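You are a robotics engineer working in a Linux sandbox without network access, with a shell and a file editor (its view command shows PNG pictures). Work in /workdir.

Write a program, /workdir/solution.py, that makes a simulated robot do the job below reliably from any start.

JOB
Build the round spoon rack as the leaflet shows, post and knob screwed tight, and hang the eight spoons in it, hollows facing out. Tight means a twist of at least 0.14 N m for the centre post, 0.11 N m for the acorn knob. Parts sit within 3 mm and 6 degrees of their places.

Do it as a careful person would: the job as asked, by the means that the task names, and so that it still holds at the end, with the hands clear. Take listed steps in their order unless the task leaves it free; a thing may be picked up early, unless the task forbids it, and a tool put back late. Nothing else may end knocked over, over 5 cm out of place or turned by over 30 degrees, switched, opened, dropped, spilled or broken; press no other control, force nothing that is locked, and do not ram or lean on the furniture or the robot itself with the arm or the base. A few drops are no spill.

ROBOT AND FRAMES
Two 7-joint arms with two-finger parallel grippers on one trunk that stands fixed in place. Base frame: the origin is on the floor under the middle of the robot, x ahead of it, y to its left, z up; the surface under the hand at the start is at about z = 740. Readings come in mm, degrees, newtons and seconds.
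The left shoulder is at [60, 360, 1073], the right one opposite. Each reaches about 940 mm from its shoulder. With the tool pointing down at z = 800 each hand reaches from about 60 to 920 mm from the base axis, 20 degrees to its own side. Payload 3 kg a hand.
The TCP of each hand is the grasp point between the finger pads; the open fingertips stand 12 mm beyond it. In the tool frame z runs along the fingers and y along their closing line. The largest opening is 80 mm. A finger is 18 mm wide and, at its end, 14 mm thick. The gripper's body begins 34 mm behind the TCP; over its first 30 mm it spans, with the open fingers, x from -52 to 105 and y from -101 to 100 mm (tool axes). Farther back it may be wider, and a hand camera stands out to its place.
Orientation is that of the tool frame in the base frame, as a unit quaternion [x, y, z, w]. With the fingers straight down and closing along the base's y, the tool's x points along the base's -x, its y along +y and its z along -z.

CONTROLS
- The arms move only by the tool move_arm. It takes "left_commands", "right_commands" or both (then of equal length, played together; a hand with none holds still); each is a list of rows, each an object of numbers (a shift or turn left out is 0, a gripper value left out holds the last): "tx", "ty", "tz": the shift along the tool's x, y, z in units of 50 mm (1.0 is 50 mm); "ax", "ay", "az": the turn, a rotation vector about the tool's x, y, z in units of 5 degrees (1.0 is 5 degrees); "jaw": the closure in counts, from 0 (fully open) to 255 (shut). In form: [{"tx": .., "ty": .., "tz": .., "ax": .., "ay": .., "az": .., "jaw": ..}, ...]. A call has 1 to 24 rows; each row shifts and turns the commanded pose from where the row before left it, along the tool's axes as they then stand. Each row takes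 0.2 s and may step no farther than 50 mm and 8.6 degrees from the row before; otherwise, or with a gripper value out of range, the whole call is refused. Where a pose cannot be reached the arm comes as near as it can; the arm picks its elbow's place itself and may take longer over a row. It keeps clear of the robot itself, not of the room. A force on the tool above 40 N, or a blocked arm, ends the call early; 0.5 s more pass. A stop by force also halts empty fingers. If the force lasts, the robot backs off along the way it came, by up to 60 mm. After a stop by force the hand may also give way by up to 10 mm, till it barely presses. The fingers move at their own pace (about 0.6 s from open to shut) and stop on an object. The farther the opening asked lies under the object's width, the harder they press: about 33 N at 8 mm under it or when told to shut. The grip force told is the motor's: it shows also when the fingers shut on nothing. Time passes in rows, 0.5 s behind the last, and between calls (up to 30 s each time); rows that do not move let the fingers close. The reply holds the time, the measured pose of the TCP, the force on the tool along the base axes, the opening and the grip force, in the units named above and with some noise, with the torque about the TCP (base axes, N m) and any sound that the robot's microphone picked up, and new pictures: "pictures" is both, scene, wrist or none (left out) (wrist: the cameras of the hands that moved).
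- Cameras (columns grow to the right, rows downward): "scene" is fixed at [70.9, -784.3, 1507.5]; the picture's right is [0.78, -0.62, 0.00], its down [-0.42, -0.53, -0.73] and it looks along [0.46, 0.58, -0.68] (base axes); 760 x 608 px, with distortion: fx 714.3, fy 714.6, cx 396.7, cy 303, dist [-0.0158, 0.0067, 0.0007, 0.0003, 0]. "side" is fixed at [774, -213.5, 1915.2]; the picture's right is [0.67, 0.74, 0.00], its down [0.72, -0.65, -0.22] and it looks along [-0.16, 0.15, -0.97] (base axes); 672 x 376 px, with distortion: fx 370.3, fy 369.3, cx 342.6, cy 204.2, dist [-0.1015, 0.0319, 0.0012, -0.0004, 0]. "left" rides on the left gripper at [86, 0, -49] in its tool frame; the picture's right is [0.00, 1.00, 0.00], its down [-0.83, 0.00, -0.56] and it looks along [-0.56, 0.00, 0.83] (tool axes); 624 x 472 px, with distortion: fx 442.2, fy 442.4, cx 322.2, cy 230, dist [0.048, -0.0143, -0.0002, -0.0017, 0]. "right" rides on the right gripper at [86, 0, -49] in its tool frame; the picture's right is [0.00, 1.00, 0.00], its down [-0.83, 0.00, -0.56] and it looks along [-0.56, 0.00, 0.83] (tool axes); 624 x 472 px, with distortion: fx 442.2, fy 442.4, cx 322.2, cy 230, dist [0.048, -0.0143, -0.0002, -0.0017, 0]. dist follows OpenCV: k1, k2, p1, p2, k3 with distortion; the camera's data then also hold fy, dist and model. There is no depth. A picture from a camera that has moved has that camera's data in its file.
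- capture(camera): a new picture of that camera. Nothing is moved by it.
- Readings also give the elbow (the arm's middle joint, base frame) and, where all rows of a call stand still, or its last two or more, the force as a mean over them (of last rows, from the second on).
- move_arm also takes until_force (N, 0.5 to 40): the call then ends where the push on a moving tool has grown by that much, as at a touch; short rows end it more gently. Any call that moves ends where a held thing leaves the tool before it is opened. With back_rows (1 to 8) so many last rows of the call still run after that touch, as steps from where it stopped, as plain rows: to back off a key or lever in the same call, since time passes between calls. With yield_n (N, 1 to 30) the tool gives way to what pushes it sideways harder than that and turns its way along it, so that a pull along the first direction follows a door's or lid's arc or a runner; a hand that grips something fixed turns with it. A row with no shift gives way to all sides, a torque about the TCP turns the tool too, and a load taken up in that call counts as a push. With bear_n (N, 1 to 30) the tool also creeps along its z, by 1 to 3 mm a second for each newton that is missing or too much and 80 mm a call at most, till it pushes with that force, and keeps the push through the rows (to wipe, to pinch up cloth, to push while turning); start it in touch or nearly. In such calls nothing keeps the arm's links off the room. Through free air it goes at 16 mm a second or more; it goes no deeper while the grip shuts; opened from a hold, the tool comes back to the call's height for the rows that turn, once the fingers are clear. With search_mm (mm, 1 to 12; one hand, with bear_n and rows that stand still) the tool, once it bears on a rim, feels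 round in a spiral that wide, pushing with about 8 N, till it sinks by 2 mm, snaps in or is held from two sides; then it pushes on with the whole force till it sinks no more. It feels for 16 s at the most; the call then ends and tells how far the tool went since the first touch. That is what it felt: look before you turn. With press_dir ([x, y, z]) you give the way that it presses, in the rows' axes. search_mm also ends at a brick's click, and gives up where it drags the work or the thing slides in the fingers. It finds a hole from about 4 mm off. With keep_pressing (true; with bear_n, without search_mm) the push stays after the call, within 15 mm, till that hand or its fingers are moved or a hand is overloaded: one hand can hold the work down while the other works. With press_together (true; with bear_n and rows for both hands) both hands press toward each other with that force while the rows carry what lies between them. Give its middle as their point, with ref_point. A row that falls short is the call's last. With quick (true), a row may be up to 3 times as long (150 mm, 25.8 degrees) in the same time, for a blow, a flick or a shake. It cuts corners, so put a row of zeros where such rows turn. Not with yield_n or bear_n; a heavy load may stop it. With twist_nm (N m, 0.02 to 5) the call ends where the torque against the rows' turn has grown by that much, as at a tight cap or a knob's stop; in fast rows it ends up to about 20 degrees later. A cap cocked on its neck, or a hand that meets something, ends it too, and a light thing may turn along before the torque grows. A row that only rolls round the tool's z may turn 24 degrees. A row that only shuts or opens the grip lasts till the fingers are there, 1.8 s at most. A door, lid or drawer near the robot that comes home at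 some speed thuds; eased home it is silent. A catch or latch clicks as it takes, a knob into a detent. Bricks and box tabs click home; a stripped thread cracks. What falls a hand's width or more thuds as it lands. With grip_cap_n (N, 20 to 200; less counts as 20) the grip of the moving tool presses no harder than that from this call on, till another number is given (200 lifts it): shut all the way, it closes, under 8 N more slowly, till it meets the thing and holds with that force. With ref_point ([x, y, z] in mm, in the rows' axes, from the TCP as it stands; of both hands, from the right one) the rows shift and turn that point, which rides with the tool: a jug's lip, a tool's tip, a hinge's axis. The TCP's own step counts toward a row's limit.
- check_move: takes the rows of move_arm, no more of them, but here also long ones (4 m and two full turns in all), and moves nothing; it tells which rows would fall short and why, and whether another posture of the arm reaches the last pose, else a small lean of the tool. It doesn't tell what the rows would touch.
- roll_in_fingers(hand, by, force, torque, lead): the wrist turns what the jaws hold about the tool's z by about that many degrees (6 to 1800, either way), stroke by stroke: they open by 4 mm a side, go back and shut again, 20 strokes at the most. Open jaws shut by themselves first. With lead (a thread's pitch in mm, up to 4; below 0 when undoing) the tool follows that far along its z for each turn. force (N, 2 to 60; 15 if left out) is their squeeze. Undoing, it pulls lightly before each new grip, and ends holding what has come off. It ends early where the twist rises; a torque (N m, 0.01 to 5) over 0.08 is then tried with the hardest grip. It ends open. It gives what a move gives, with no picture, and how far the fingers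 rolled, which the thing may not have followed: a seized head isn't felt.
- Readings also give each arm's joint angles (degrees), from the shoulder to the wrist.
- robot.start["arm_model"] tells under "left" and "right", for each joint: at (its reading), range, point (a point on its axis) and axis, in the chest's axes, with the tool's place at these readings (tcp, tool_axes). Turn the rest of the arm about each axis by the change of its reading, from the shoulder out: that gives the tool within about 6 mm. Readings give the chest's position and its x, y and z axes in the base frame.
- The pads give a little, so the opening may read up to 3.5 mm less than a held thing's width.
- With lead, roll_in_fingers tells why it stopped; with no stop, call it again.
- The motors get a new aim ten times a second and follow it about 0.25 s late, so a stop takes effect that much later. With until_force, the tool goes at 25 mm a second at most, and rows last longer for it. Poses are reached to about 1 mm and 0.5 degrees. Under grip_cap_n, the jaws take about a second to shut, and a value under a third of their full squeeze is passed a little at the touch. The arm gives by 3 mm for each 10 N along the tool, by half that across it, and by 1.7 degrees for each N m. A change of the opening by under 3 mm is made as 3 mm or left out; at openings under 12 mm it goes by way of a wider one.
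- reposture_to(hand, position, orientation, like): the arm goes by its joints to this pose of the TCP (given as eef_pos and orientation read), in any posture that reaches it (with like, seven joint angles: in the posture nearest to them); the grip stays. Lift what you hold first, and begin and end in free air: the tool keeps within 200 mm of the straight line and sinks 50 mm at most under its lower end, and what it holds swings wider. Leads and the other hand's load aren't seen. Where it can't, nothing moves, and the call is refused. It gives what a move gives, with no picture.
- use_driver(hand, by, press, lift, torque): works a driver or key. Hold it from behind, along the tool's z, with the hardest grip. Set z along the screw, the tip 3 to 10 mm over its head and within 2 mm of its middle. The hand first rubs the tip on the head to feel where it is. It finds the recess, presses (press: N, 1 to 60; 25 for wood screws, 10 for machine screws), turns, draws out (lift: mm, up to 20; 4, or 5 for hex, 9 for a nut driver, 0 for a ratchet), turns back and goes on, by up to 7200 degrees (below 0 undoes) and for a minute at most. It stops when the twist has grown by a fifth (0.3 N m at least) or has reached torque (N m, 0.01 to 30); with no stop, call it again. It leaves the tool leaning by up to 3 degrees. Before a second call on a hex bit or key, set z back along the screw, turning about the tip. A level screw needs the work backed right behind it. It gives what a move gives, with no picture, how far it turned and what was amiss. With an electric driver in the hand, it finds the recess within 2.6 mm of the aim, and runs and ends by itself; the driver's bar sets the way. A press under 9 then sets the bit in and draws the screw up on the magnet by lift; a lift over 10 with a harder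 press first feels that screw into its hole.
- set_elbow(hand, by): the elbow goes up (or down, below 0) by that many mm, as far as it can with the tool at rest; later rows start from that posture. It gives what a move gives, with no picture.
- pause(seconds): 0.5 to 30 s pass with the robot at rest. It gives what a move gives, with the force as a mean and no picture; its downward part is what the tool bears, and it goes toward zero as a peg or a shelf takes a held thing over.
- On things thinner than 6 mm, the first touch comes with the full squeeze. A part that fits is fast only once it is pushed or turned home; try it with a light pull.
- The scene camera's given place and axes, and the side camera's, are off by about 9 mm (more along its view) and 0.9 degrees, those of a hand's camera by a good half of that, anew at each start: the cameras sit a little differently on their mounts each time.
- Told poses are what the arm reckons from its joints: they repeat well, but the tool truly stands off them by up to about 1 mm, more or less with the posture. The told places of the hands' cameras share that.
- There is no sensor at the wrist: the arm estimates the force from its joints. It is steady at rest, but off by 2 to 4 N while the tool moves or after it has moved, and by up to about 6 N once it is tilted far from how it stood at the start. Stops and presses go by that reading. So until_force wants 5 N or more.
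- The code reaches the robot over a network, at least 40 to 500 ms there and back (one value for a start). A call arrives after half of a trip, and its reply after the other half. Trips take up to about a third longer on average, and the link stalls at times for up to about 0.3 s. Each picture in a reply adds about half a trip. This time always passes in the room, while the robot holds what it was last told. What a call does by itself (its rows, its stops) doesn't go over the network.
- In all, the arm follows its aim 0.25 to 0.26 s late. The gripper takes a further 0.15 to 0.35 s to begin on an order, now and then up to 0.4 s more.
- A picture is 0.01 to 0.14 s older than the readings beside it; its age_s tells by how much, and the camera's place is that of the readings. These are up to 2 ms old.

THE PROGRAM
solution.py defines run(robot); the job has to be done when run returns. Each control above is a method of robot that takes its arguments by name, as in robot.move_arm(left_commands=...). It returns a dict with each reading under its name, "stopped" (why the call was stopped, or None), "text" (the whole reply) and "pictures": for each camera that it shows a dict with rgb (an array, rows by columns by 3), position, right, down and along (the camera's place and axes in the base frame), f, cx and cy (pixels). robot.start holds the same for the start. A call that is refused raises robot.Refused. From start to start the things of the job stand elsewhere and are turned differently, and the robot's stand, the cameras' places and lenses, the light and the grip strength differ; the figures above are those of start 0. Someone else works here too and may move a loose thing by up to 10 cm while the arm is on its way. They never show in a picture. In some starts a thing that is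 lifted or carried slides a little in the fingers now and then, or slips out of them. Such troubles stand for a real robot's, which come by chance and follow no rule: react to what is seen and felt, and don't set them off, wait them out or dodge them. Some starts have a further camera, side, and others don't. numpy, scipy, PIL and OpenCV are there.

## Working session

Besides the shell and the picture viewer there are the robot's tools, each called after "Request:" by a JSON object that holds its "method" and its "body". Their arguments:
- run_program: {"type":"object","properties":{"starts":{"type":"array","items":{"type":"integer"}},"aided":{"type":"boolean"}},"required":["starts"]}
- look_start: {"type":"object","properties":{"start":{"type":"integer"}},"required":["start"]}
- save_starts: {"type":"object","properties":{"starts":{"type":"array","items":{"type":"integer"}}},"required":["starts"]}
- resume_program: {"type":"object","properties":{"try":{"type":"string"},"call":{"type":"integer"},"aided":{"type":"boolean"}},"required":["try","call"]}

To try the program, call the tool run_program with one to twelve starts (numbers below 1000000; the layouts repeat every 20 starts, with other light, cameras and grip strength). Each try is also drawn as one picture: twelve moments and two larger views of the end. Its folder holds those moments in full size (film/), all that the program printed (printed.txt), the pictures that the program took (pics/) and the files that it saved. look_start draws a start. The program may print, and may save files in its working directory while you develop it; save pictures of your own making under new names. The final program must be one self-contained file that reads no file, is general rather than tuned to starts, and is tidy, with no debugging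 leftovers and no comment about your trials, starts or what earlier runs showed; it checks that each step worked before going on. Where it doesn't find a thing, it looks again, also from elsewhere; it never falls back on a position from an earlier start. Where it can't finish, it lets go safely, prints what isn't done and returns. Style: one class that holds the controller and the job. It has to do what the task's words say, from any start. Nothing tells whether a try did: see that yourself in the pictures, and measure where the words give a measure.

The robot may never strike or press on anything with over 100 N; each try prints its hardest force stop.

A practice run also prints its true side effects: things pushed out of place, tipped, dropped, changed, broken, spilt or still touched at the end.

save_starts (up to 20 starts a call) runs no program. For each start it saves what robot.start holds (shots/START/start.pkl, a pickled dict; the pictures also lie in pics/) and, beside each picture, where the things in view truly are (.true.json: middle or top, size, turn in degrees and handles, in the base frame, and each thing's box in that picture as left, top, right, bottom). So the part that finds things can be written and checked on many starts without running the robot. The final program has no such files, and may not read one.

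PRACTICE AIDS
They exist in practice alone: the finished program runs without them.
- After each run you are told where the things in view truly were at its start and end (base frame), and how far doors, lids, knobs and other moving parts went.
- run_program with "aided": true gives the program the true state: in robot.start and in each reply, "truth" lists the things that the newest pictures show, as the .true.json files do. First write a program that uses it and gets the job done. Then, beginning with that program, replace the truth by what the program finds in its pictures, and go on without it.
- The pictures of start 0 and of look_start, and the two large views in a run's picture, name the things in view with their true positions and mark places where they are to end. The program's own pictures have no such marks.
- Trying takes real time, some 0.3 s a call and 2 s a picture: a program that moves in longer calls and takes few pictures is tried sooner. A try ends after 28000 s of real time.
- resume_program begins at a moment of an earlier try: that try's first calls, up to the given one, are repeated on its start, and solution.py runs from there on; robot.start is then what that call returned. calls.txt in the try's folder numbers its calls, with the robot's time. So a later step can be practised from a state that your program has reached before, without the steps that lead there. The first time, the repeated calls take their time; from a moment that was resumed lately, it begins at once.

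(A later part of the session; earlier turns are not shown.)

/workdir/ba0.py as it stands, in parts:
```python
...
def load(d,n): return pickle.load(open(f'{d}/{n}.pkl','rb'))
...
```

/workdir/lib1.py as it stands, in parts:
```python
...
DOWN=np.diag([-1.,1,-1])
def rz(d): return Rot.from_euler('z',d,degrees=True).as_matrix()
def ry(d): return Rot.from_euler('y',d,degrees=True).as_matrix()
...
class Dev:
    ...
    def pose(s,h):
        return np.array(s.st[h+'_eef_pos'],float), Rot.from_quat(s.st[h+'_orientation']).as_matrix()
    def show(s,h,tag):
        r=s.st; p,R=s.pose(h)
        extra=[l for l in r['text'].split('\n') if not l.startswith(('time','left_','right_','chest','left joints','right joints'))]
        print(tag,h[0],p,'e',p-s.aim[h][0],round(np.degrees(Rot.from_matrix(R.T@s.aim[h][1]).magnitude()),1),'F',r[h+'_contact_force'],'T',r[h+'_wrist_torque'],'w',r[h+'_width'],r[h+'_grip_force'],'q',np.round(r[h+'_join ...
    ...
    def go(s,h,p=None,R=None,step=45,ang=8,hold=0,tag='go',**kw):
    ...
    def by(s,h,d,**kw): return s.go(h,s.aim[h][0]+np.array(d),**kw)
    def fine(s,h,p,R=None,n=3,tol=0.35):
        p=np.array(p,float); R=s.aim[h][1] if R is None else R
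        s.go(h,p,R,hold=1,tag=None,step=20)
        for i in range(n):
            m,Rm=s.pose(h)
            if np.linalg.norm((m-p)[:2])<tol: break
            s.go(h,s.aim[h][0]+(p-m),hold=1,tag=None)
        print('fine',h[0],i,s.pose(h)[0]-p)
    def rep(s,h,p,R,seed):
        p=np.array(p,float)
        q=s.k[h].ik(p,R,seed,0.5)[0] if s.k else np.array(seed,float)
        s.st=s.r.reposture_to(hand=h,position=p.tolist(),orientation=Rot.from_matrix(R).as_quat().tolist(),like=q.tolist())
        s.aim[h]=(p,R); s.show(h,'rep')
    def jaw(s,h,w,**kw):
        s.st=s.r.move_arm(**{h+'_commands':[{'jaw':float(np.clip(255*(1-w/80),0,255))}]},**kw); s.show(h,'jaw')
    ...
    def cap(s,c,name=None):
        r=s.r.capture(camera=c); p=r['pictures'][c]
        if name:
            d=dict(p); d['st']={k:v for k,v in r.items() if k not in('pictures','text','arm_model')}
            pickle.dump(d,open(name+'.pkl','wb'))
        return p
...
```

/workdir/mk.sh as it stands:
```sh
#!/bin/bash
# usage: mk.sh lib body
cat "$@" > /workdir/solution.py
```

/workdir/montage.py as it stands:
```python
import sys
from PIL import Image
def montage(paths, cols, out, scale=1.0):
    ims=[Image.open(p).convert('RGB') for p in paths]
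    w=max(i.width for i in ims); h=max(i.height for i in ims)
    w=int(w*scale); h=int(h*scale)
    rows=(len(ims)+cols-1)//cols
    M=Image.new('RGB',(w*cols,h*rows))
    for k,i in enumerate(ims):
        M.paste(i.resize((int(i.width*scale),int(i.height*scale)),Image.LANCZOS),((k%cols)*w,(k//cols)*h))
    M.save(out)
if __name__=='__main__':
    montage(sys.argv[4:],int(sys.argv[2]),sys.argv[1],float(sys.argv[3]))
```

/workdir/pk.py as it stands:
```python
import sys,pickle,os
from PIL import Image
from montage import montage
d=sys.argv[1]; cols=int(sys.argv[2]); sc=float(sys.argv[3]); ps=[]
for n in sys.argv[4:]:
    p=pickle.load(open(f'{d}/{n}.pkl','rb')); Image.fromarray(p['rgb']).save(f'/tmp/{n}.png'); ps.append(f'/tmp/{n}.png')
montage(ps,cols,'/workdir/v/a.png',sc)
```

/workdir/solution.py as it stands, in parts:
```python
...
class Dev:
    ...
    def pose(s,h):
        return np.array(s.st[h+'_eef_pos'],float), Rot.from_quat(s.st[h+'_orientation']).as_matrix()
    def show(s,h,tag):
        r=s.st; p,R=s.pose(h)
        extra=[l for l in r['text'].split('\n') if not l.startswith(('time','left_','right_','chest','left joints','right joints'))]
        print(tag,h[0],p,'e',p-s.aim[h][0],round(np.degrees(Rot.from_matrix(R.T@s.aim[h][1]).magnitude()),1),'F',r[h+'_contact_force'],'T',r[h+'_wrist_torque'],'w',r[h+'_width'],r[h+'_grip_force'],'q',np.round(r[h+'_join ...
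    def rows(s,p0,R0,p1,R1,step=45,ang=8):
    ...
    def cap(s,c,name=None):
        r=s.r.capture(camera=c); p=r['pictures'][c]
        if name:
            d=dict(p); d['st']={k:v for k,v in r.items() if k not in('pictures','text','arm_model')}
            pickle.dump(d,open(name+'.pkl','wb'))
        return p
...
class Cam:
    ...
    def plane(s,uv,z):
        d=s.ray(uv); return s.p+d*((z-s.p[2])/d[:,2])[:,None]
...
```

Request:
{"method": "resume_program", "body": {"try": "runs/014_start0", "call": 270}}

```text
start 0: the program ran to its end; ended at 539 s after 74 calls; force stops 0; side effects: rack crown is still touched; picture: runs/016_start0/film.png
truly, at the start (base frame, mm): spoon rack foot middle [692.0, -95.0, 819.0], turned 74.0 degrees; large spoon wheel middle [703.0, -312.0, 753.0], turned -96.0 degrees; small crown wheel middle [563.0, -565.0, 751.0], turned 16.0 degrees; boxwood spindle middle [498.0, -210.0, 784.0], turned -99.0 degrees; boxwood spindle middle [491.0, -252.0, 784.0], turned -99.0 degrees; boxwood spindle middle [484.0, -293.0, 784.0], turned -99.0 degrees; boxwood spindle middle [478.0, -335.0, 784.0], turned -99.0 degrees; boxwood spindle middle [541.0, -218.0, 784.0], turned -99.0 degrees; boxwood spindle middle [535.0, -259.0, 784.0], turned -99.0 degrees; boxwood spindle middle [528.0, -300.0, 784.0], turned -99.0 degrees; boxwood spindle middle [521.0, -342.0, 784.0], turned -99.0 degrees; boxwood spoon middle [529.0, 280.0, 756.0], turned -81.0 degrees; boxwood spoon middle [538.0, 223.0, 756.0], turned -81.0 degrees; boxwood spoon middle [547.0, 165.0, 756.0], turned -81.0 degrees; boxwood spoon middle [555.0, 108.0, 756.0], turned -81.0 degrees; boxwood spoon middle [853.0, 296.0, 756.0], turned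 -127.0 degrees
truly, at the end (base frame, mm): spoon rack foot middle [692.0, -95.0, 819.0], turned 55.0 degrees; large spoon wheel middle [692.0, -94.0, 878.0], turned -115.0 degrees; small crown wheel middle [692.0, -94.0, 944.0], turned 19.0 degrees; boxwood spindle middle [725.0, -131.0, 905.0], turned 42.0 degrees; boxwood spindle middle [742.0, -97.0, 905.0], turned 87.0 degrees; boxwood spindle middle [729.0, -60.0, 905.0], turned 112.0 degrees; boxwood spindle middle [694.0, -44.0, 905.0], turned -162.0 degrees; boxwood spindle middle [642.0, -92.0, 905.0], turned -93.0 degrees; boxwood spindle middle [655.0, -128.0, 905.0], turned -47.0 degrees; boxwood spindle middle [658.0, -57.0, 905.0], turned -137.0 degrees; boxwood spindle middle [690.0, -144.0, 905.0], turned -3.0 degrees; boxwood spoon middle [529.0, 280.0, 756.0], turned -81.0 degrees; boxwood spoon middle [538.0, 223.0, 756.0], turned -81.0 degrees; boxwood spoon middle [547.0, 165.0, 756.0], turned -81.0 degrees; boxwood spoon middle [555.0, 108.0, 756.0], turned -81.0 degrees; boxwood spoon middle [853.0, 296.0, 756.0], turned -127.0 degrees
128.1  936.8] e [ 0.9 -0.2  5.8] 0.3 F [-3.4, -0.6, 11.4] T [0.17, -0.17, 0.18] w 11.8 32.5 q [ 14  24   8 106  -5  50 -19] t 485.1
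go r [ 655.7 -128.3  936.9] e [ 0.4 -0.4  0.9] 0.2 F [-1.0, 0.6, 3.2] T [0.24, -0.19, 0.12] w 11.8 33.1 q [ 14  24   8 106  -4  50 -19] t 486.1
rep r [ 655.4 -128.  1030.4] e [0.2 0.1 0.4] 0.2 F [-0.9, -0.5, 0.5] T [0.21, 0.04, 0.07] w 21.8 0.1 q [  12   18   11  101   -4   61 -110] t 491.4
fine r 0 [-0.1 -0.2 -0.1]
go r [ 655.3 -128.5  936.4] e [ 0.1 -0.4  5.4] 0.2 F [-4.2, 1.4, 13.5] T [0.1, -0.28, -0.01] w 11.8 33.7 q [  12   24   11  106   -6   50 -108] t 496.5
go r [ 655.4 -128.5  936.5] e [ 0.2 -0.4  0.5] 0.2 F [-2.1, 2.5, 5.9] T [0.14, -0.37, -0.02] w 11.8 32.8 q [  12   24   11  106   -6   50 -108] t 497.6
rep r [ 649.9  -95.  1050.2] e [-0.1  0.   0.2] 0.1 F [0.3, 3.2, 1.5] T [0.04, -0.05, 0.22] w 21.8 0.0 q [17 18  8 97 -3 65 26] t 503.7
wheel [691.53, -93.82, 876.8, -113.76] 31 0.31
rep r [ 561.3 -566.4  999.6] e [-1.7 -1.4 -0.4] 0.2 F [-0.7, 3.0, -0.2] T [0.02, -0.14, -0.03] w 54.7 0.1 q [-11   4 -12 125   1  51  -4] t 506.8
go r [ 554.1 -561.9  841.8] e [ 0.1 -0.2  0.2] 0.3 F [-2.5, 1.1, 0.0] T [0.1, -0.4, 0.17] w 54.7 0.1 q [-12  20 -10 131   7  30  -7] t 508.4
wheel [563.54, -564.67, 750.11, 15.45] 16 0.16
fine r 0 [ 0.1 -0.2 -0.1]
[ 563.5 -564.8  763.4] 35.0
fine r 2 [0.2 0.3 0. ]
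go r [691.9 -94.6 972.7] e [-0.  -0.6  0.8] 0.0 F [-2.2, 0.2, 1.9] T [0.31, -0.25, 0.27] w 35.0 32.8 q [17 30  8 92 -4 59 40] t 523.9
969.9 [691.8, -94.7, 970.5] [-2.1, 0.9, 1.8] [0.06, -0.29, 0.16] 35.0  
967.9 [691.9, -94.8, 968.3] [-3.1, 1.0, 1.3] [0.22, -0.24, 0.13] 35.0  
965.9 [692.1, -94.7, 966.6] [-2.9, 1.0, 1.6] [0.19, -0.26, 0.19] 35.0  
963.9 [692.2, -94.4, 966.1] [-3.8, 0.8, 4.4] [0.25, -0.46, 0.21] 35.0  
961.9 [692.2, -94.3, 966.0] [-5.5, -0.4, 6.9] [0.32, -0.43, 0.21] 35.0  
959.9 [691.7, -94.2, 965.0] [-6.9, -0.9, 9.8] [0.25, -0.36, 0.21] 34.9  
957.9 [691.7, -94.1, 958.4] [-2.5, 3.2, -0.4] [-0.07, -0.38, 0.23] 34.9  
955.9 [691.6, -94.2, 956.9] [-1.7, 2.0, 3.0] [0.04, -0.25, 0.14] 34.7  
953.9 [691.6, -94.3, 956.8] [-2.2, 2.1, 5.7] [-0.02, -0.23, 0.14] 34.7  
951.9 [691.9, -94.3, 956.6] [-2.7, 1.6, 9.0] [-0.01, -0.22, 0.16] 34.7  
949.9 [692.1, -94.2, 956.4] [-4.0, 1.0, 12.2] [0.01, -0.23, 0.19] 34.7  
947.9 [692.1, -94.2, 956.4] [-5.1, 0.6, 14.3] [0.03, -0.22, 0.2] 34.7  
945.9 [692.3, -94.2, 956.0] [-6.4, -0.4, 17.9] [0.09, -0.25, 0.21] 34.7  
943.9 [692.3, -94.2, 955.8] [-4.5, 0.8, 20.4] [0.08, -0.25, 0.27] 34.7
```

```bash
cd /workdir; tail -1 runs/016_start0/calls.txt; cat > e10.py <<'E'
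def run(robot):
    d=Dev(robot); L,R='left','right'
    d.st=robot.move_arm(right_commands=[{'tz':-12/50},{}]); d.jaw(R,50); d.aim[R]=d.pose(R); d.by(R,[0,0,100],tag=None)
    d.rep(R,[450,-300,1100],DOWN,[0,-13,4,129,1,64,4])
    u=rz(9)[:,0]; tip=np.array([555,108,758.])-78*u; g=tip+70*u
    Rg=rz(9)@DOWN
    d.rep(L,g+[0,0,150],Rg,[11,0,6,137,1,52,16]); d.jaw(L,30); d.cap(L,'a0')
    d.go(L,g+[0,0,30]); d.cap(L,'a1'); d.fine(L,g+[0,0,-1]); d.cap(L,'a2'); d.jaw(L,0); d.cap(L,'a3'); d.by(L,[0,0,200]); d.cap(L,'a4')
    H=np.array([480,80,930.]); HB=rz(-120)@ry(-90)@DOWN
    d.rep(L,H,HB,[-44,57,66,137,88,39,-171]); d.cap(L,'a5')
    RB=rz(-120)@DOWN; b=H+[0,0,128.5-70+5]
    d.rep(R,b+[0,0,90],RB,[30,10,20,120,0,50,-190]); d.jaw(R,56); d.cap(R,'a6'); d.cap('scene','a7')
    d.go(R,b+[0,0,40],step=15);  d.cap(R,'a8'); d.fine(R,b); d.cap(R,'a9'); d.cap(L,'a10')
    d.jaw(R,0); d.show(L,'L'); d.jaw(L,40); d.go(L,H-HB[:,2]*150); d.cap(R,'a11'); d.cap(L,'a12')
E
./mk.sh lib1.py lib2.py e10.py
```

```text
344 538.6 s capture
```

Request:
{"method": "resume_program", "body": {"try": "runs/016_start0", "call": 344}}

```text
start 0: the program crashed; ended at 560 s after 18 calls; force stops 0; side effects: rack spoon4 is still touched; picture: runs/017_start0/film.png
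truly, at the start (base frame, mm): spoon rack foot middle [692.0, -95.0, 819.0], turned 74.0 degrees; large spoon wheel middle [703.0, -312.0, 753.0], turned -96.0 degrees; small crown wheel middle [563.0, -565.0, 751.0], turned 16.0 degrees; boxwood spindle middle [498.0, -210.0, 784.0], turned -99.0 degrees; boxwood spindle middle [491.0, -252.0, 784.0], turned -99.0 degrees; boxwood spindle middle [484.0, -293.0, 784.0], turned -99.0 degrees; boxwood spindle middle [478.0, -335.0, 784.0], turned -99.0 degrees; boxwood spindle middle [541.0, -218.0, 784.0], turned -99.0 degrees; boxwood spindle middle [535.0, -259.0, 784.0], turned -99.0 degrees; boxwood spindle middle [528.0, -300.0, 784.0], turned -99.0 degrees; boxwood spindle middle [521.0, -342.0, 784.0], turned -99.0 degrees; boxwood spoon middle [529.0, 280.0, 756.0], turned -81.0 degrees; boxwood spoon middle [538.0, 223.0, 756.0], turned -81.0 degrees; boxwood spoon middle [547.0, 165.0, 756.0], turned -81.0 degrees; boxwood spoon middle [555.0, 108.0, 756.0], turned -81.0 degrees; boxwood spoon middle [853.0, 296.0, 756.0], turned -127.0 degrees
truly, at the end (base frame, mm): spoon rack foot middle [692.0, -95.0, 819.0], turned 55.0 degrees; large spoon wheel middle [691.0, -95.0, 878.0], turned -116.0 degrees; small crown wheel middle [691.0, -95.0, 944.0], turned 19.0 degrees; boxwood spindle middle [725.0, -132.0, 905.0], turned 42.0 degrees; boxwood spindle middle [741.0, -97.0, 905.0], turned 86.0 degrees; boxwood spindle middle [729.0, -61.0, 905.0], turned 112.0 degrees; boxwood spindle middle [694.0, -44.0, 905.0], turned -162.0 degrees; boxwood spindle middle [641.0, -91.0, 905.0], turned -94.0 degrees; boxwood spindle middle [654.0, -128.0, 905.0], turned -48.0 degrees; boxwood spindle middle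 [658.0, -57.0, 905.0], turned -137.0 degrees; boxwood spindle middle [689.0, -144.0, 905.0], turned -3.0 degrees; boxwood spoon middle [527.0, 288.0, 756.0], turned -82.0 degrees; boxwood spoon middle [536.0, 230.0, 756.0], turned -82.0 degrees; boxwood spoon middle [545.0, 173.0, 756.0], turned -82.0 degrees; boxwood spoon middle [555.0, 108.0, 955.0], turned -80.0 degrees; boxwood spoon middle [853.0, 296.0, 756.0], turned -127.0 degrees
jaw r [691.7 -94.1 956.4] e [-0.5 -0.1  0.4] 0.5 F [0.2, 1.9, 2.1] T [0.19, 0.03, 0.21] w 49.8 0.0 q [17 30  7 93 -4 57 40] t 541.0
rep r [ 450.  -300.  1099.8] e [ 0.   0.  -0.2] 0.3 F [-0.7, 2.7, 1.2] T [0.02, -0.27, 0.06] w 49.8 0.0 q [  4 -28   5 143   2  66   7] t 544.7
rep l [546.7 106.5 907.9] e [-0.4 -0.2 -0.1] 0.3 F [-0.3, 1.6, 0.0] T [-0.29, -0.16, 0.03] w 49.8 0.0 q [ 17  14  10 127  -4  39  40] t 549.7
jaw l [546.7 106.6 907.9] e [-0.4 -0.1 -0.1] 0.3 F [-0.3, 1.4, 0.0] T [-0.28, -0.17, 0.04] w 29.8 0.1 q [ 17  14  10 127  -4  39  40] t 550.9
go l [547.8 106.5 788.9] e [ 0.7 -0.2  0.9] 0.2 F [-0.7, 2.1, 1.0] T [-0.29, -0.01, 0.02] w 29.8 0.0 q [ 19  29   7 126  -9  25  43] t 552.4
fine l 2 [ 0.2 -0.   0.2]
jaw l [546.7 105.5 757.3] e [ 0.2 -0.7  0.9] 0.4 F [-1.8, 2.1, 3.7] T [-0.46, -0.14, 0.09] w 10.1 32.6 q [ 20  34   6 125 -10  22  44] t 557.4
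go l [545.8 106.8 956.6] e [-0.7  0.6  0.2] 0.2 F [-1.5, 2.3, -0.3] T [-0.41, -0.13, -0.11] w 10.1 33.1 q [ 17   8  11 126  -2  45  38] t 559.4
Traceback (most recent call last):
  File "solution.py", line 139, in run
    d.rep(L,H,HB,[-44,57,66,137,88,39,-171]); d.cap(L,'a5')
    ~~~~~^^^^^^^^^^^^^^^^^^^^^^^^^^^^^^^^^^^
  File "solution.py", line 78, in rep
    s.st=s.r.reposture_to(hand=h,position=p.tolist(),orientation=Rot.from_matrix(R).as_quat().tolist(),like=q.tolist())
         ~~~~~~~~~~~~~~~~^^^^^^^^^^^^^^^^^^^^^^^^^^^^^^^^^^^^^^^^^^^^^^^^^^^^^^^^^^^^^^^^^^^^^^^^^^^^^^^^^^^^^^^^^^^^^^
Refused: it found no way there; nothing moved
```

```bash
cd /workdir; python3 pk.py runs/017_start0 3 0.9 a0 a1 a2 a3 a4
```

```text
(no output)
```

View /workdir/v/a.png

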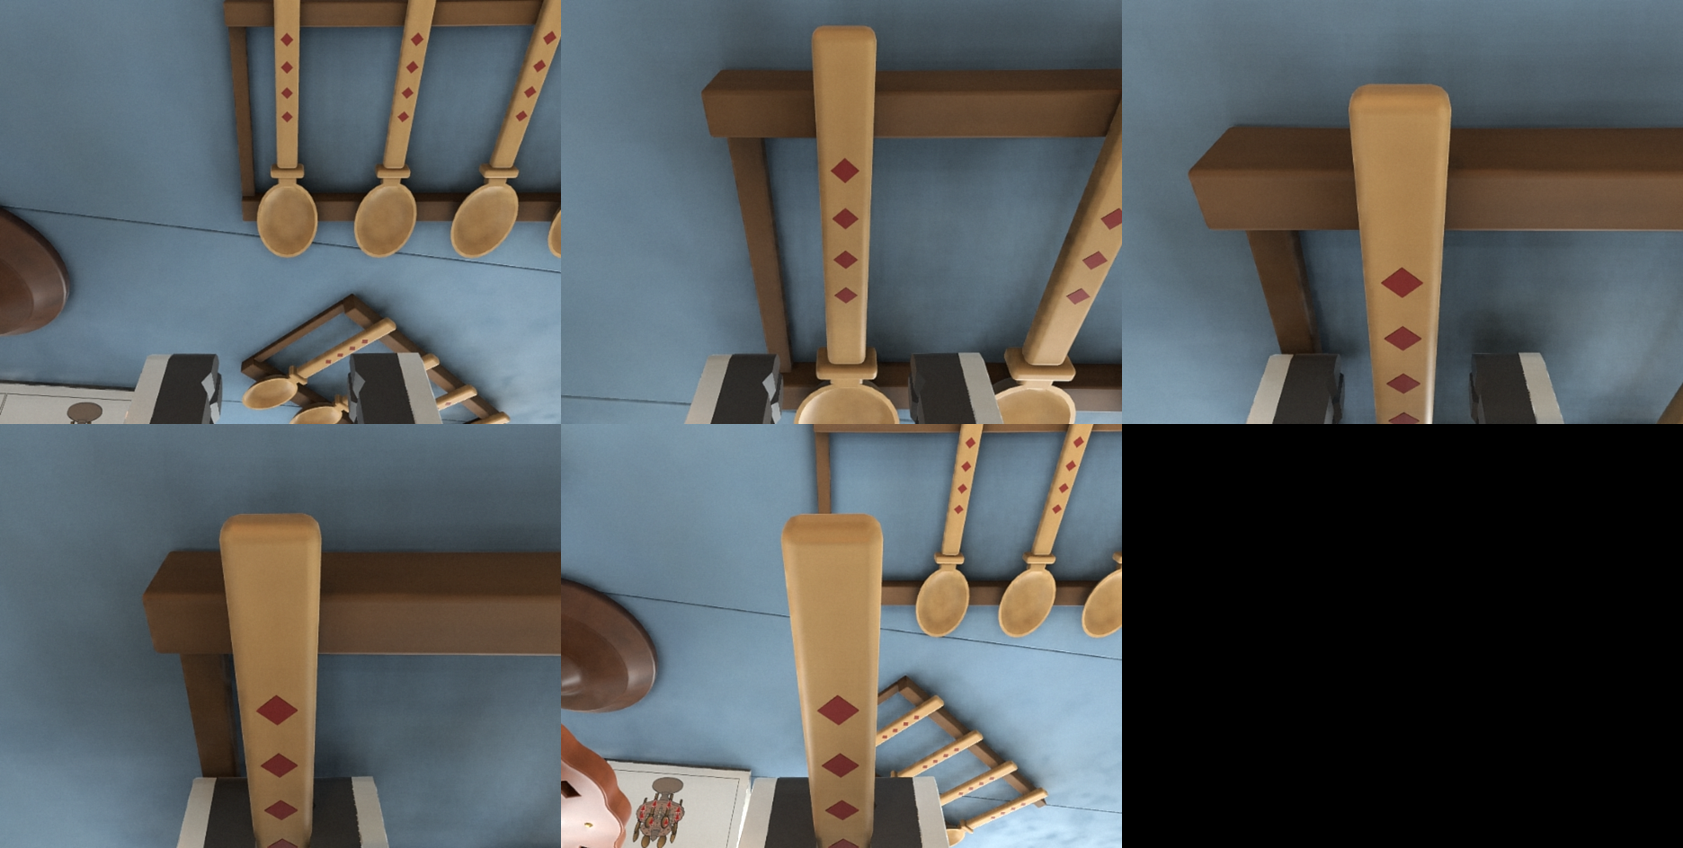

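```bash
cd /workdir; cat > src/00_head.py <<'E'
"""Builds the round spoon rack with two arms and hangs its eight spoons."""
from itertools import product
from types import SimpleNamespace as Record

import cv2
import numpy as np
from scipy import ndimage
from scipy.optimize import least_squares
from scipy.spatial.transform import Rotation

# Lengths are in mm, angles in degrees, forces in N. A pose is a pair: position, matrix of axes.
X, Y, Z = np.eye(3)
LEFT, RIGHT = HANDS = "left", "right"
OTHER = {LEFT: RIGHT, RIGHT: LEFT}
TABLE = 740.0

# The hand camera in the tool frame, and the lean of the tool at which it looks straight down.
LENS = np.array([86.0, 0.0, -49.0])
PLUMB = 34.2
E
cat > src/10_geom.py <<'E'


# ---------------------------------------------------------------- geometry and the arms

def turn(axis, degrees):
    return Rotation.from_rotvec(np.multiply.outer(degrees, axis), degrees=True).as_matrix()


def unit(vector):
    return vector / np.linalg.norm(vector, axis=-1, keepdims=True)


def length(vector):
    return np.linalg.norm(vector, axis=-1)


def toward(heading):
    return turn(Z, heading)[..., 0]


def heading_of(vector):
    return np.degrees(np.arctan2(vector[..., 1], vector[..., 0]))


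def wrapped(angle, period=360.0):
    return (angle + period / 2) % period - period / 2


def ring(radius, count, first=0.0):
    return radius * toward(first + np.arange(count) * 360.0 / count)


def facing(heading, lean=0.0):
    """Tool axes with the fingers down and the camera looking toward the heading.

    A lean of PLUMB points the camera straight down, one of -90 the fingers along the heading.
    """
    return turn(Z, heading) @ turn(Y, lean) @ np.diag([-1.0, 1.0, -1.0])


def viewpoint(target, distance, heading, lean):
    """The tool pose at which the hand camera has the target in the middle of its picture."""
    axes = facing(heading, lean)
    return target - axes @ (LENS + distance * turn(Y, -PLUMB) @ Z), axes


def read_arm(start, hand):
    """The arm's joints in the base frame, with balls (link, centre, radius) that cover it."""
    model = start["arm_model"][hand]
    chest, frame = np.array(start["chest position"]), np.array(start["chest axes"])
    point, axis = np.array(model["point"]) @ frame + chest, unit(np.array(model["axis"]) @ frame)
    tcp = np.array(model["tcp"]) @ frame + chest
    tool = Rotation.from_matrix((np.array(model["tool_axes"]) @ frame).T).as_matrix()
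    fore = axis[4] * np.sign(axis[4] @ (point[4] - point[3]))
    balls = [(2, point[1] + share * (point[2] - point[1]), 70) for share in (0.5, 0.75, 1)]
    balls += [(4, point[4] - back * fore, 62) for back in (384, 320, 260, 200)]
    for side in (-1, 1):
        balls.append((2, point[3] + side * 45 * axis[3], 65))
        balls += [(4, point[4] - back * fore + side * out * axis[5], radius)
                  for back, out, radius in ((150, 45, 55), (80, 65, 48), (0, 65, 55))]
    balls.append((5, point[4], 55))
    balls += [(5, tcp - back * tool[:, 2], 50) for back in (190, 240)]
    hand_balls = [(x, y, z, 22) for x, y, z in product((-11, 11), np.linspace(-80, 80, 7), (-56, -80))]
    hand_balls += [(0, 0, -130, 48), (-62, -12, -128, 30), (-62, 12, -128, 30), (-34, 0, -80, 20),
                   (90, 0, -57, 26), (62, 0, -82, 14), (38, 0, -100, 14)]
    balls += [(6, tcp + tool @ ball[:3], ball[3]) for ball in hand_balls]
    link, centre, radius = map(np.array, zip(*balls))
    low, high = np.array(model["range"]).T
    return Record(at=np.array(model["at"]), low=low, high=high, point=point, axis=axis, tcp=tcp, tool=tool,
                  link=link, centre=centre, radius=radius)


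def link_moves(arm, postures):
    """How each of the seven links is turned and shifted in each posture, against the model."""
    axes, shift, moves = np.eye(3), np.zeros(3), []
    for joint in range(7):
        step = turn(arm.axis[joint], postures[:, joint] - arm.at[joint])
        shift = shift + (axes @ (arm.point[joint] - step @ arm.point[joint])[..., None])[..., 0]
        axes = axes @ step
        moves.append((axes, shift))
    return (np.stack(part, 1) for part in zip(*moves))


def tool_poses(arm, postures):
    axes, shift = link_moves(arm, postures)
    return axes[:, 6] @ arm.tcp + shift[:, 6], axes[:, 6] @ arm.tool


def body_balls(arm, postures, extra=()):
    """Centres (posture, ball, xyz) and radii of the arm's balls and of more in the tool frame."""
    extra = np.reshape(extra, (-1, 4))
    link = np.r_[arm.link, np.full(len(extra), 6)]
    centre = np.r_[arm.centre, arm.tcp + extra[:, :3] @ arm.tool.T]
    axes, shift = link_moves(arm, postures)
    return (axes[:, link] @ centre[..., None])[..., 0] + shift[:, link], np.r_[arm.radius, extra[:, 3]]


def solve_postures(arm, positions, orientations, postures, steps, ease=0.0):
    """Damped least squares from the given postures; ease draws the joints off their limits."""
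    middle, half = (arm.low + arm.high) / 2, (arm.high - arm.low) / 2
    for step in range(steps + 1):
        axes, shift = link_moves(arm, postures)
        tcp = axes[:, 6] @ arm.tcp + shift[:, 6]
        twist = Rotation.from_matrix(orientations @ (axes[:, 6] @ arm.tool).swapaxes(1, 2)).as_rotvec()
        error = np.c_[(positions - tcp) / 300, twist]
        if step == steps:
            return postures, 300 * length(error)
        joints = (axes @ arm.axis[..., None])[..., 0]
        levers = tcp[:, None] - (axes @ arm.point[..., None])[..., 0] - shift
        gain = np.concatenate([np.cross(joints, levers) / 300, joints], 2)
        inverse = gain @ np.linalg.inv(gain.swapaxes(1, 2) @ gain + 1e-3 * np.eye(6))
        change = inverse @ error[..., None]
        if ease and step < steps - 6:
            used = (postures - middle) / half
            wish = -ease * (3 * used ** 7 + 0.15 * used * [1, 0, 1, 0, 1, 0, 0])[..., None]
            change += wish - inverse @ (gain.swapaxes(1, 2) @ wish)
        change *= np.minimum(1, 0.4 / (np.abs(change).max(1, keepdims=True) + 1e-9))
        postures = np.clip(postures + np.degrees(change[..., 0]), arm.low, arm.high)


def box(centre, half, axes=np.eye(3), rounding=0.0):
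    return Record(centre=np.array(centre, float), half=np.array(half, float), axes=axes, rounding=rounding)


def drum(place, radius, bottom, top):
    return box([place[0], place[1], (bottom + top) / 2], [0, 0, (top - bottom) / 2], rounding=radius)


def distance_to(solid, points):
    beyond = np.abs((points - solid.centre) @ solid.axes) - solid.half
    around = length(np.maximum(beyond[..., :2], 0)) - solid.rounding
    return np.hypot(np.maximum(around, 0), np.maximum(beyond[..., 2], 0))
E
cat > /tmp/t.py <<'E'
import pickle,time
exec(open('/workdir/src/00_head.py').read()+open('/workdir/src/10_geom.py').read())
np.set_printoptions(precision=0,suppress=True,linewidth=200)
st=pickle.load(open('/workdir/shots/0/start.pkl','rb'))
arms={h:read_arm(st,h) for h in HANDS}
rng=np.random.default_rng(0)
def best(h,p,R,n=24):
    a=arms[h]; seeds=a.at+rng.normal(size=(n,7))*[40,25,50,25,60,30,0]; seeds[:,6]=rng.uniform(-200,110,n); seeds=np.clip(seeds,a.low,a.high)
    q,e=solve_postures(a,np.tile(p,(n,1)),np.tile(R,(n,1,1)),seeds,40,0.5)
    m=np.minimum(q-a.low,a.high-q).min(1); c,r=body_balls(a,q); low=(c[...,2]-r).min(1)
    ok=(e<1)&(low>780)
    s=np.where(ok,np.minimum(m,25)-0.05*np.abs(q-a.at).sum(1),-999); i=s.argmax()
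    return ok.sum(),q[i],round(m[i]),round(low[i]),c[i,2]
t=time.time()
for H in ([480,80,930],[400,100,930],[450,200,930],[550,200,930],[450,300,930]):
    print(H)
    for yaw in (0,-20,-40,-60,-80,-100,-120):
        print(yaw,*best(LEFT,np.array(H,float),facing(yaw,-90)),'|',*best(RIGHT,np.array(H,float)+[0,0,63],facing(yaw))[:3])
print(time.time()-t)
E
python3 /tmp/t.py
```

```text
[480, 80, 930]
0 3 [  78.   15.  -26.  150. -126.   75. -189.] 20 814 [  77.  282. 1379.] | 23 [ 42.  15.   5. 111.  -1.  54.  47.] 63
-20 4 [ -49.  -62.  107.  150. -143.   46. -137.] 21 814 [-123.  148. 1219.] | 18 [ 43.  15.   3. 111.  -1.  54.  67.] 52
-40 4 [ 130.   77.  -69.  156. -157.   67. -112.] 7 814 [-139.  124. 1144.] | 19 [ 56.  15. -10. 111.   3.  54.  84.] 35
-60 12 [   7.   12.   12.  153.  138.   77. -172.] 21 814 [ 124.  352. 1382.] | 16 [ 95.  24. -53. 110.  22.  57.  92.] 27
-80 16 [   7.   17.    5.  145.  111.   82. -163.] 29 814 [ 149.  349. 1376.] | 22 [-67. -67.  88. 106.  67.  86.  88.] 31
-100 15 [  10.   23.   -0.  134.   90.   90. -157.] 40 814 [ 182.  339. 1363.] | 23 [ -20.   58.   86.  106.  -60.   78. -178.] 31
-120 19 [   2.   31.    7.  120.   70.   97. -151.] 54 814 [ 223.  353. 1343.] | 13 [  -9.   29.   62.  110.  -29.   60. -174.] 35
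[400, 100, 930]
0 3 [  59.    7.    2.  161. -118.   85. -190.] 13 814 [  80.  327. 1387.] | 19 [ 44.   9.  10. 119.  -2.  52.  55.] 55
-20 4 [ -30.  -63.  105.  161. -133.   41. -140.] 13 814 [-184.  217. 1215.] | 17 [ 46.   9.   8. 119.  -2.  52.  75.] 44
-40 3 [ -31.  -76.  114.  167. -148.   60. -112.] 7 814 [-202.  201. 1151.] | 18 [ 55.   9.  -2. 119.   0.  52.  93.] 26
-60 12 [  11.    4.    9.  167.  140.   83. -174.] 7 814 [  79.  356. 1388.] | 24 [-53. -62.  88. 114.  63.  81.  74.] 37
-80 13 [   4.    9.    8.  159.  111.   84. -169.] 15 814 [ 107.  357. 1385.] | 21 [-54. -68.  85. 114.  68.  86.  92.] 27
-100 16 [   4.   15.    4.  148.   88.   89. -163.] 26 814 [ 142.  354. 1378.] | 23 [ -20.   50.   87.  115.  -54.   72. -172.] 37
-120 14 [   4.   22.    5.  135.   69.   96. -158.] 39 814 [ 179.  352. 1365.] | 8 [  -3.   17.   59.  119.  -18.   54. -174.] 35
[450, 200, 930]
0 8 [ -44.  -64.  104.  161. -126.   36. -145.] 13 814 [-146.  163. 1210.] | 22 [51. 28.  4. 92. -2. 61. 57.] 62
-20 6 [-97.  90.  60. 166. 145.  51. 100.] 8 814 [  21.  674. 1075.] | 14 [53. 27.  2. 92. -1. 61. 76.] 43
-40 11 [   3.    2.    5.  170.  148.   83. -176.] 4 814 [  70.  359. 1389.] | 20 [ 85.  33. -36.  91.  21.  63.  83.] 36
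-60 15 [  -6.    7.    3.  162.  117.   85. -170.] 12 814 [  96.  364. 1387.] | 14 [-71. -68.  94.  87.  67.  87.  83.] 31
-80 16 [  -6.   13.   -1.  152.   93.   89. -164.] 22 814 [ 130.  368. 1381.] | 23 [-71. -72.  90.  87.  72.  91. 102.] 17
-100 17 [ -11.   20.    4.  139.   73.   95. -160.] 35 814 [ 166.  380. 1370.] | 10 [   3.   58.   77.   88.  -57.   80. -176.] 33
-120 19 [  -8.   27.    3.  126.   58.  104. -157.] 48 814 [ 203.  379. 1354.] | 7 [  12.   42.   57.   90.  -37.   69. -164.] 45
[550, 200, 930]
0 8 [ 110.   52.  -72.  149. -139.   48. -151.] 25 814 [ -27.  126. 1267.] | 20 [45. 41.  5. 70. -4. 69. 50.] 58
-20 5 [ -66.  -76.  110.  153. -156.   60. -114.] 8 814 [ -67.   80. 1147.] | 19 [47. 41.  2. 70. -2. 69. 70.] 49
-40 10 [   0.   12.    6.  153.  145.   77. -172.] 19 814 [ 124.  360. 1382.] | 17 [ 68.  44. -29.  70.  21.  71.  79.] 40
-60 13 [  -2.   16.    0.  146.  118.   81. -164.] 28 814 [ 148.  362. 1376.] | 18 [ 84.  57. -60.  68.  47.  80.  89.] 30
-80 16 [  -9.   23.    4.  135.   94.   87. -157.] 39 814 [ 180.  378. 1365.] | 21 [-91. -74.  94.  66.  73.  93. 103.] 16
-100 19 [ -12.   30.    6.  121.   74.   95. -152.] 53 814 [ 216.  393. 1345.] | 5 [  10.   66.   74.   67.  -61.   87. -188.] 21
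-120 17 [  -9.   39.    5.  105.   59.  107. -148.] 60 814 [ 256.  390. 1318.] | 14 [  16.   54.   56.   68.  -44.   78. -173.] 36
[450, 300, 930]
0 6 [ -51.  -69.  110.  169. -138.   46. -126.] 5 814 [-124.  130. 1187.] | 19 [57. 47.  4. 59. -3. 74. 61.] 52
-20 1 [ -56.  -81.  123.  173. -144.   70. -104.] 1 814 [-115.  102. 1124.] | 18 [ 66.  47. -12.  59.   9.  74.  76.] 43
-40 16 [ -21.    2.    5.  169.  124.   85. -173.] 5 814 [  72.  365. 1389.] | 15 [ 83.  55. -44.  58.  35.  79.  86.] 33
-60 16 [ -22.    9.    0.  159.   98.   88. -168.] 15 814 [ 103.  378. 1385.] | 13 [-87. -74.  97.  55.  73.  94.  98.] 21
-80 15 [ -23.   15.   -0.  147.   78.   94. -163.] 27 814 [ 137.  392. 1378.] | 21 [  27.   70.   77.   56.  -66.   91. -200.] 9
-100 18 [ -22.   22.    2.  135.   61.  101. -160.] 39 814 [ 171.  406. 1365.] | 5 [  29.   64.   64.   56.  -54.   86. -182.] 27
-120 15 [ -22.   29.    6.  122.   46.  109. -158.] 51 814 [ 204.  417. 1348.] | 11 [  38.   53.   38.   58.  -30.   78. -169.] 40
0.9007868766784668
```

```bash
cd /workdir; cat > src/30_motion.py <<'E'


class Trouble(Exception):
    """A step did not work."""


class RackBuilder:
    """The controller of both arms and the job."""

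    def __init__(self, robot):
        self.robot = robot
        self.now = robot.start
        self.arm = {hand: read_arm(robot.start, hand) for hand in HANDS}
        self.aim = {hand: self.pose(hand) for hand in HANDS}
        self.mount = {hand: np.zeros(6) for hand in HANDS}
        self.load = {hand: [] for hand in HANDS}
        self.solids = {}
        self.random = np.random.default_rng(0)

    # ------------------------------------------------------------ readings and plain moves

    def pose(self, hand):
        return np.array(self.now[hand + "_eef_pos"]), Rotation.from_quat(self.now[hand + "_orientation"]).as_matrix()

    def posture(self, hand):
        return np.array(self.now[hand + "_joint angles"])

    def width(self, hand):
        return self.now[hand + "_width"]

    def force(self, hand):
        return np.array(self.now[hand + "_contact_force"])

    def send(self, hand, rows, **options):
        """Plays rows on one hand and tells whether they ran to their end."""
        for first in range(0, len(rows), 24):
            self.now = self.robot.move_arm(**{hand + "_commands": rows[first:first + 24]}, **options)
            if self.now["stopped"]:
                return False
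        return True

    def move(self, hand, position=None, axes=None, step=45.0, rest=0, **options):
        """Moves the tool in a straight line, step mm a row, and tells whether it got through."""
        start, start_axes = self.aim[hand]
        position = start if position is None else np.array(position, float)
        axes = start_axes if axes is None else axes
        swing = Rotation.from_matrix(start_axes.T @ axes).as_rotvec(degrees=True)
        count = max(1, int(np.ceil(max(length(position - start) / step, length(swing) / 8))))
        rows = []
        for row in range(count):
            frame = start_axes @ turn(swing, row / count)
            values = np.r_[(position - start) @ frame / 50, swing / 5] / count
            rows.append(dict(zip(("tx", "ty", "tz", "ax", "ay", "az"), values.tolist())))
        through = self.send(hand, rows + [{}] * rest, **options)
        self.keep_aim(hand, position, axes)
        return through

    def keep_aim(self, hand, position, axes):
        """Takes the pose as the commanded one, but the measured pose where that lies far from it."""
        true_position, true_axes = self.pose(hand)
        askew = np.degrees(Rotation.from_matrix(axes.T @ true_axes).magnitude())
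        self.aim[hand] = (position if length(true_position - position) < 2.5 else true_position,
                          axes if askew < 1.5 else true_axes)

    def shift(self, hand, offset, **options):
        return self.move(hand, self.aim[hand][0] + offset, **options)

    def settle(self, hand, position, axes=None, step=10.0, within=0.35):
        """Moves to a pose and works off what the friction of the joints leaves."""
        self.move(hand, position, axes, step=step, rest=1)
        for _ in range(3):
            miss = position - self.pose(hand)[0]
            if length(miss * [1, 1, 0.5]) < within or self.now["stopped"]:
                break
            self.shift(hand, miss, step=step, rest=1)
        return length(position - self.pose(hand)[0]) < 2

    def jaws(self, hand, width):
        self.send(hand, [{"jaw": float(np.clip(255 * (1 - width / 80), 0, 255))}])
        return self.width(hand)

    def look(self, hand):
        return read_view(self.robot.capture(camera=hand)["pictures"][hand], self.mount[hand])

    # ------------------------------------------------------------ ways through the room

    def fingers(self, opening):
        return [(0, side * (opening / 2 + 7), z, 9) for side in (-1, 1) for z in (3, -14, -30)]

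    def clearance(self, hand, postures, extra=(), ignore=()):
        """The least gap in each posture to the table, the things on it, the trunk and the other arm."""
        centres, radii = body_balls(self.arm[hand], postures, extra)
        gaps = np.minimum(centres[..., 2] - TABLE, distance_to(drum([-30, 0], 190, 0, 1800), centres))
        for name, solids in self.solids.items():
            if name not in ignore:
                for solid in solids:
                    gaps = np.minimum(gaps, distance_to(solid, centres))
        other = OTHER[hand]
        if other not in ignore:
            carried = self.fingers(self.width(other)) + self.load[other]
            (others,), other_radii = body_balls(self.arm[other], self.posture(other)[None], carried)
            apart = cdist(centres.reshape(-1, 3), others) - other_radii
            gaps = np.minimum(gaps, apart.min(1).reshape(gaps.shape))
        return (gaps - radii).min(1)

    def rate(self, hand, options, extra=(), ignore=(), least=4.0, tries=10):
        """Ranks options (cost, poses) by how well the arm can pass through their poses in straight lines.

        Gives (cost, number of the option, first posture) for each one that is in reach and clear.
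        """
        arm, here = self.arm[hand], self.posture(hand)
        count = len(options) * tries
        seeds = arm.at + self.random.normal(size=(count, 7)) * [30, 20, 40, 20, 50, 25, 0]
        seeds[:, 6] = self.random.uniform(arm.low[6], arm.high[6], count)
        seeds[::tries] = here
        postures = np.clip(seeds, arm.low, arm.high)
        cost = np.repeat([float(option[0]) for option in options], tries)
        for leg in range(len(options[0][1])):
            positions, axes = (np.repeat([option[1][leg][part] for option in options], tries, 0) for part in (0, 1))
            postures, miss = solve_postures(arm, positions, axes, postures, *((12,) if leg else (40, 0.5)))
            if not leg:
                first = postures
                cost += np.abs(first - here) @ [3, 3, 2, 2, 1, 1, 0.5] / 200 + (first[:, 2] / 60) ** 2
            room = np.minimum(postures - arm.low, arm.high - postures).min(1)
            gap = self.clearance(hand, postures, extra, ignore)
            cost += np.maximum(0, 25 - room) ** 2 / 100 + np.maximum(0, 30 - gap) ** 2 / 100
            cost[(miss > 1) | (room < 4) | (gap < least)] = np.inf
        best = cost.reshape(-1, tries).argmin(1) + tries * np.arange(len(options))
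        return sorted(((cost[i], i // tries, first[i]) for i in best if np.isfinite(cost[i])), key=lambda r: r[0])

    def reach(self, hand, options, **limits):
        """Takes the hand to the first pose of the best option, whose number it gives."""
        for _ in range(2):
            for _, number, posture in self.rate(hand, options, **limits)[:4]:
                if self.travel(hand, posture, options[number][1][0]):
                    return number
        raise Trouble(f"the {hand} hand finds no way to {np.round(options[0][1][-1][0])}")

    def route(self, hand, goal):
        """Postures between which the joints can go straight from here to the goal, or None."""
        arm, here = self.arm[hand], self.posture(hand)
        carried = self.fingers(self.width(hand)) + self.load[hand]
        ends = np.minimum(25, self.clearance(hand, np.array([here, goal]), carried) - 2)

        def clear(a, b):
            way = np.linspace(a, b, int(np.abs(b - a).max() / 3) + 3)
            tcp = tool_poses(arm, np.r_[[here, goal], way])[0]
            gone = length(tcp[2:, None] - tcp[:2])
            return np.all(self.clearance(hand, way, carried) >= np.minimum(25, (ends + gone / 8).min(1)))

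        def span(*stops):
            return length(np.diff([here, *stops, goal], axis=0) * [3, 3, 2, 2, 1, 1, 0.5]).sum()

        if clear(here, goal):
            return [goal]
        count = 150
        around = here + (goal - here) * self.random.choice([0, 0.25, 0.5, 0.75, 1], (count, 1))
        positions, axes = tool_poses(arm, around)
        positions += self.random.uniform([-1, -0.6, 0], [0.3, 0.6, 1.2], (count, 3)) * self.random.uniform(40, 300, (count, 1))
        stops = solve_postures(arm, positions, axes, around, 12)[0]
        stops = np.clip(stops, arm.low + 6, arm.high - 6)
        stops = sorted(stops[self.clearance(hand, stops, carried) > 30], key=span)[:70]
        early, late = [], []
        for stop in stops:
            before, after = clear(here, stop), clear(stop, goal)
            if before and after:
                return [stop, goal]
            early += [stop] * bool(before)
            late += [stop] * bool(after)
        for a, b in sorted(product(early, late), key=lambda pair: span(*pair))[:150]:
            if clear(a, b):
                return [a, b, goal]
        return None

    def travel(self, hand, goal, pose):
        """Goes to a posture and its pose by a clear route, and tells whether it got there."""
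        arm, stops = self.arm[hand], self.route(hand, goal)
        if stops is None:
            return False
        while stops:
            here = self.posture(hand)
            positions, axes = tool_poses(arm, np.linspace(here, stops[0], 9))
            bulge = length(positions - np.linspace(positions[0], positions[-1], 9)).max()
            if bulge < 60 and positions[:, 2].min() > min(positions[[0, -1], 2]) - 30:
                position, orientation = pose if len(stops) == 1 else (positions[-1], axes[-1])
                try:
                    self.now = self.robot.reposture_to(
                        hand=hand, position=np.array(position, float).tolist(), like=stops[0].tolist(),
                        orientation=Rotation.from_matrix(orientation).as_quat().tolist())
                except self.robot.Refused:
                    if np.abs(stops[0] - here).max() < 20:
                        return False
                else:
                    self.keep_aim(hand, position, orientation)
                    if self.now["stopped"]:
                        return False
                    stops.pop(0)
                    continue
            stops.insert(0, (here + stops[0]) / 2)
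        return True
E
sed -i 's/^from scipy.optimize import least_squares/from scipy.optimize import least_squares\nfrom scipy.spatial.distance import cdist/' src/00_head.py
cat > src/20_vision.py <<'E'


# ---------------------------------------------------------------- cameras

def read_view(picture, mount):
    """A picture with its camera; mount (shift, turn) corrects the told place in the camera's axes."""
    axes = Rotation.from_matrix(np.array([picture["right"], picture["down"], picture["along"]]).T).as_matrix()
    matrix = np.array([[picture["f"], 0, picture["cx"]], [0, picture["fy"], picture["cy"]], [0, 0, 1]])
    return Record(rgb=picture["rgb"], told=picture, matrix=matrix, dist=np.array(picture["dist"], float),
                  position=picture["position"] + axes @ mount[:3], axes=axes @ turn(mount[3:], 1))


def project(view, points):
    local = (points - view.position) @ view.axes
    x, y = np.moveaxis(local[..., :2] / np.maximum(local[..., 2:], 1), -1, 0)
    k1, k2, p1, p2, _ = view.dist
    r2 = np.minimum(x * x + y * y, 2)
    swell = 1 + k1 * r2 + k2 * r2 * r2
    bent = np.stack([x * swell + 2 * p1 * x * y + p2 * (r2 + 2 * x * x),
                     y * swell + 2 * p2 * x * y + p1 * (r2 + 2 * y * y)], -1)
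    return bent * np.diag(view.matrix)[:2] + view.matrix[:2, 2]


def on_level(view, pixels, height):
    """Where the rays through pixels meet a level plane."""
    if not len(pixels):
        return np.zeros((0, 3))
    flat = cv2.undistortPoints(np.array(pixels, float).reshape(-1, 1, 2), view.matrix, view.dist)[:, 0]
    rays = np.c_[flat, np.ones(len(flat))] @ view.axes.T
    return view.position + rays * ((height - view.position[2]) / rays[:, 2:])
E
cat > src/x_survey.py <<'E'

    def park(self, hand):
        self.reach(hand, [(0, [(np.array([330, 560 if hand == LEFT else -560, 1150.0]), facing(0))])])

def run(robot):
    b=RackBuilder(robot); b.solids['all']=[box([800,0,880],[700,900,60]),box([900,0,880],[200,500,100])]
    b.solids={}
    b.park(LEFT)
    for hand,ys in((RIGHT,(-200,-520)),(LEFT,(350,50))):
        for y,xs in zip(ys,(((380,30),(620,20)),((620,20),(380,30)))):
            for x,lean in xs:
                R=facing(0,lean); p=np.array([x,y,1200.])-R@LENS
                b.reach(hand,[(0,[(p,R)])]); b.look(hand); print(b.posture(hand),b.now['time'])
        b.park(hand)
E
cat src/00_head.py src/10_geom.py src/20_vision.py src/30_motion.py src/x_survey.py > solution.py
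```

```text
(no output)
```

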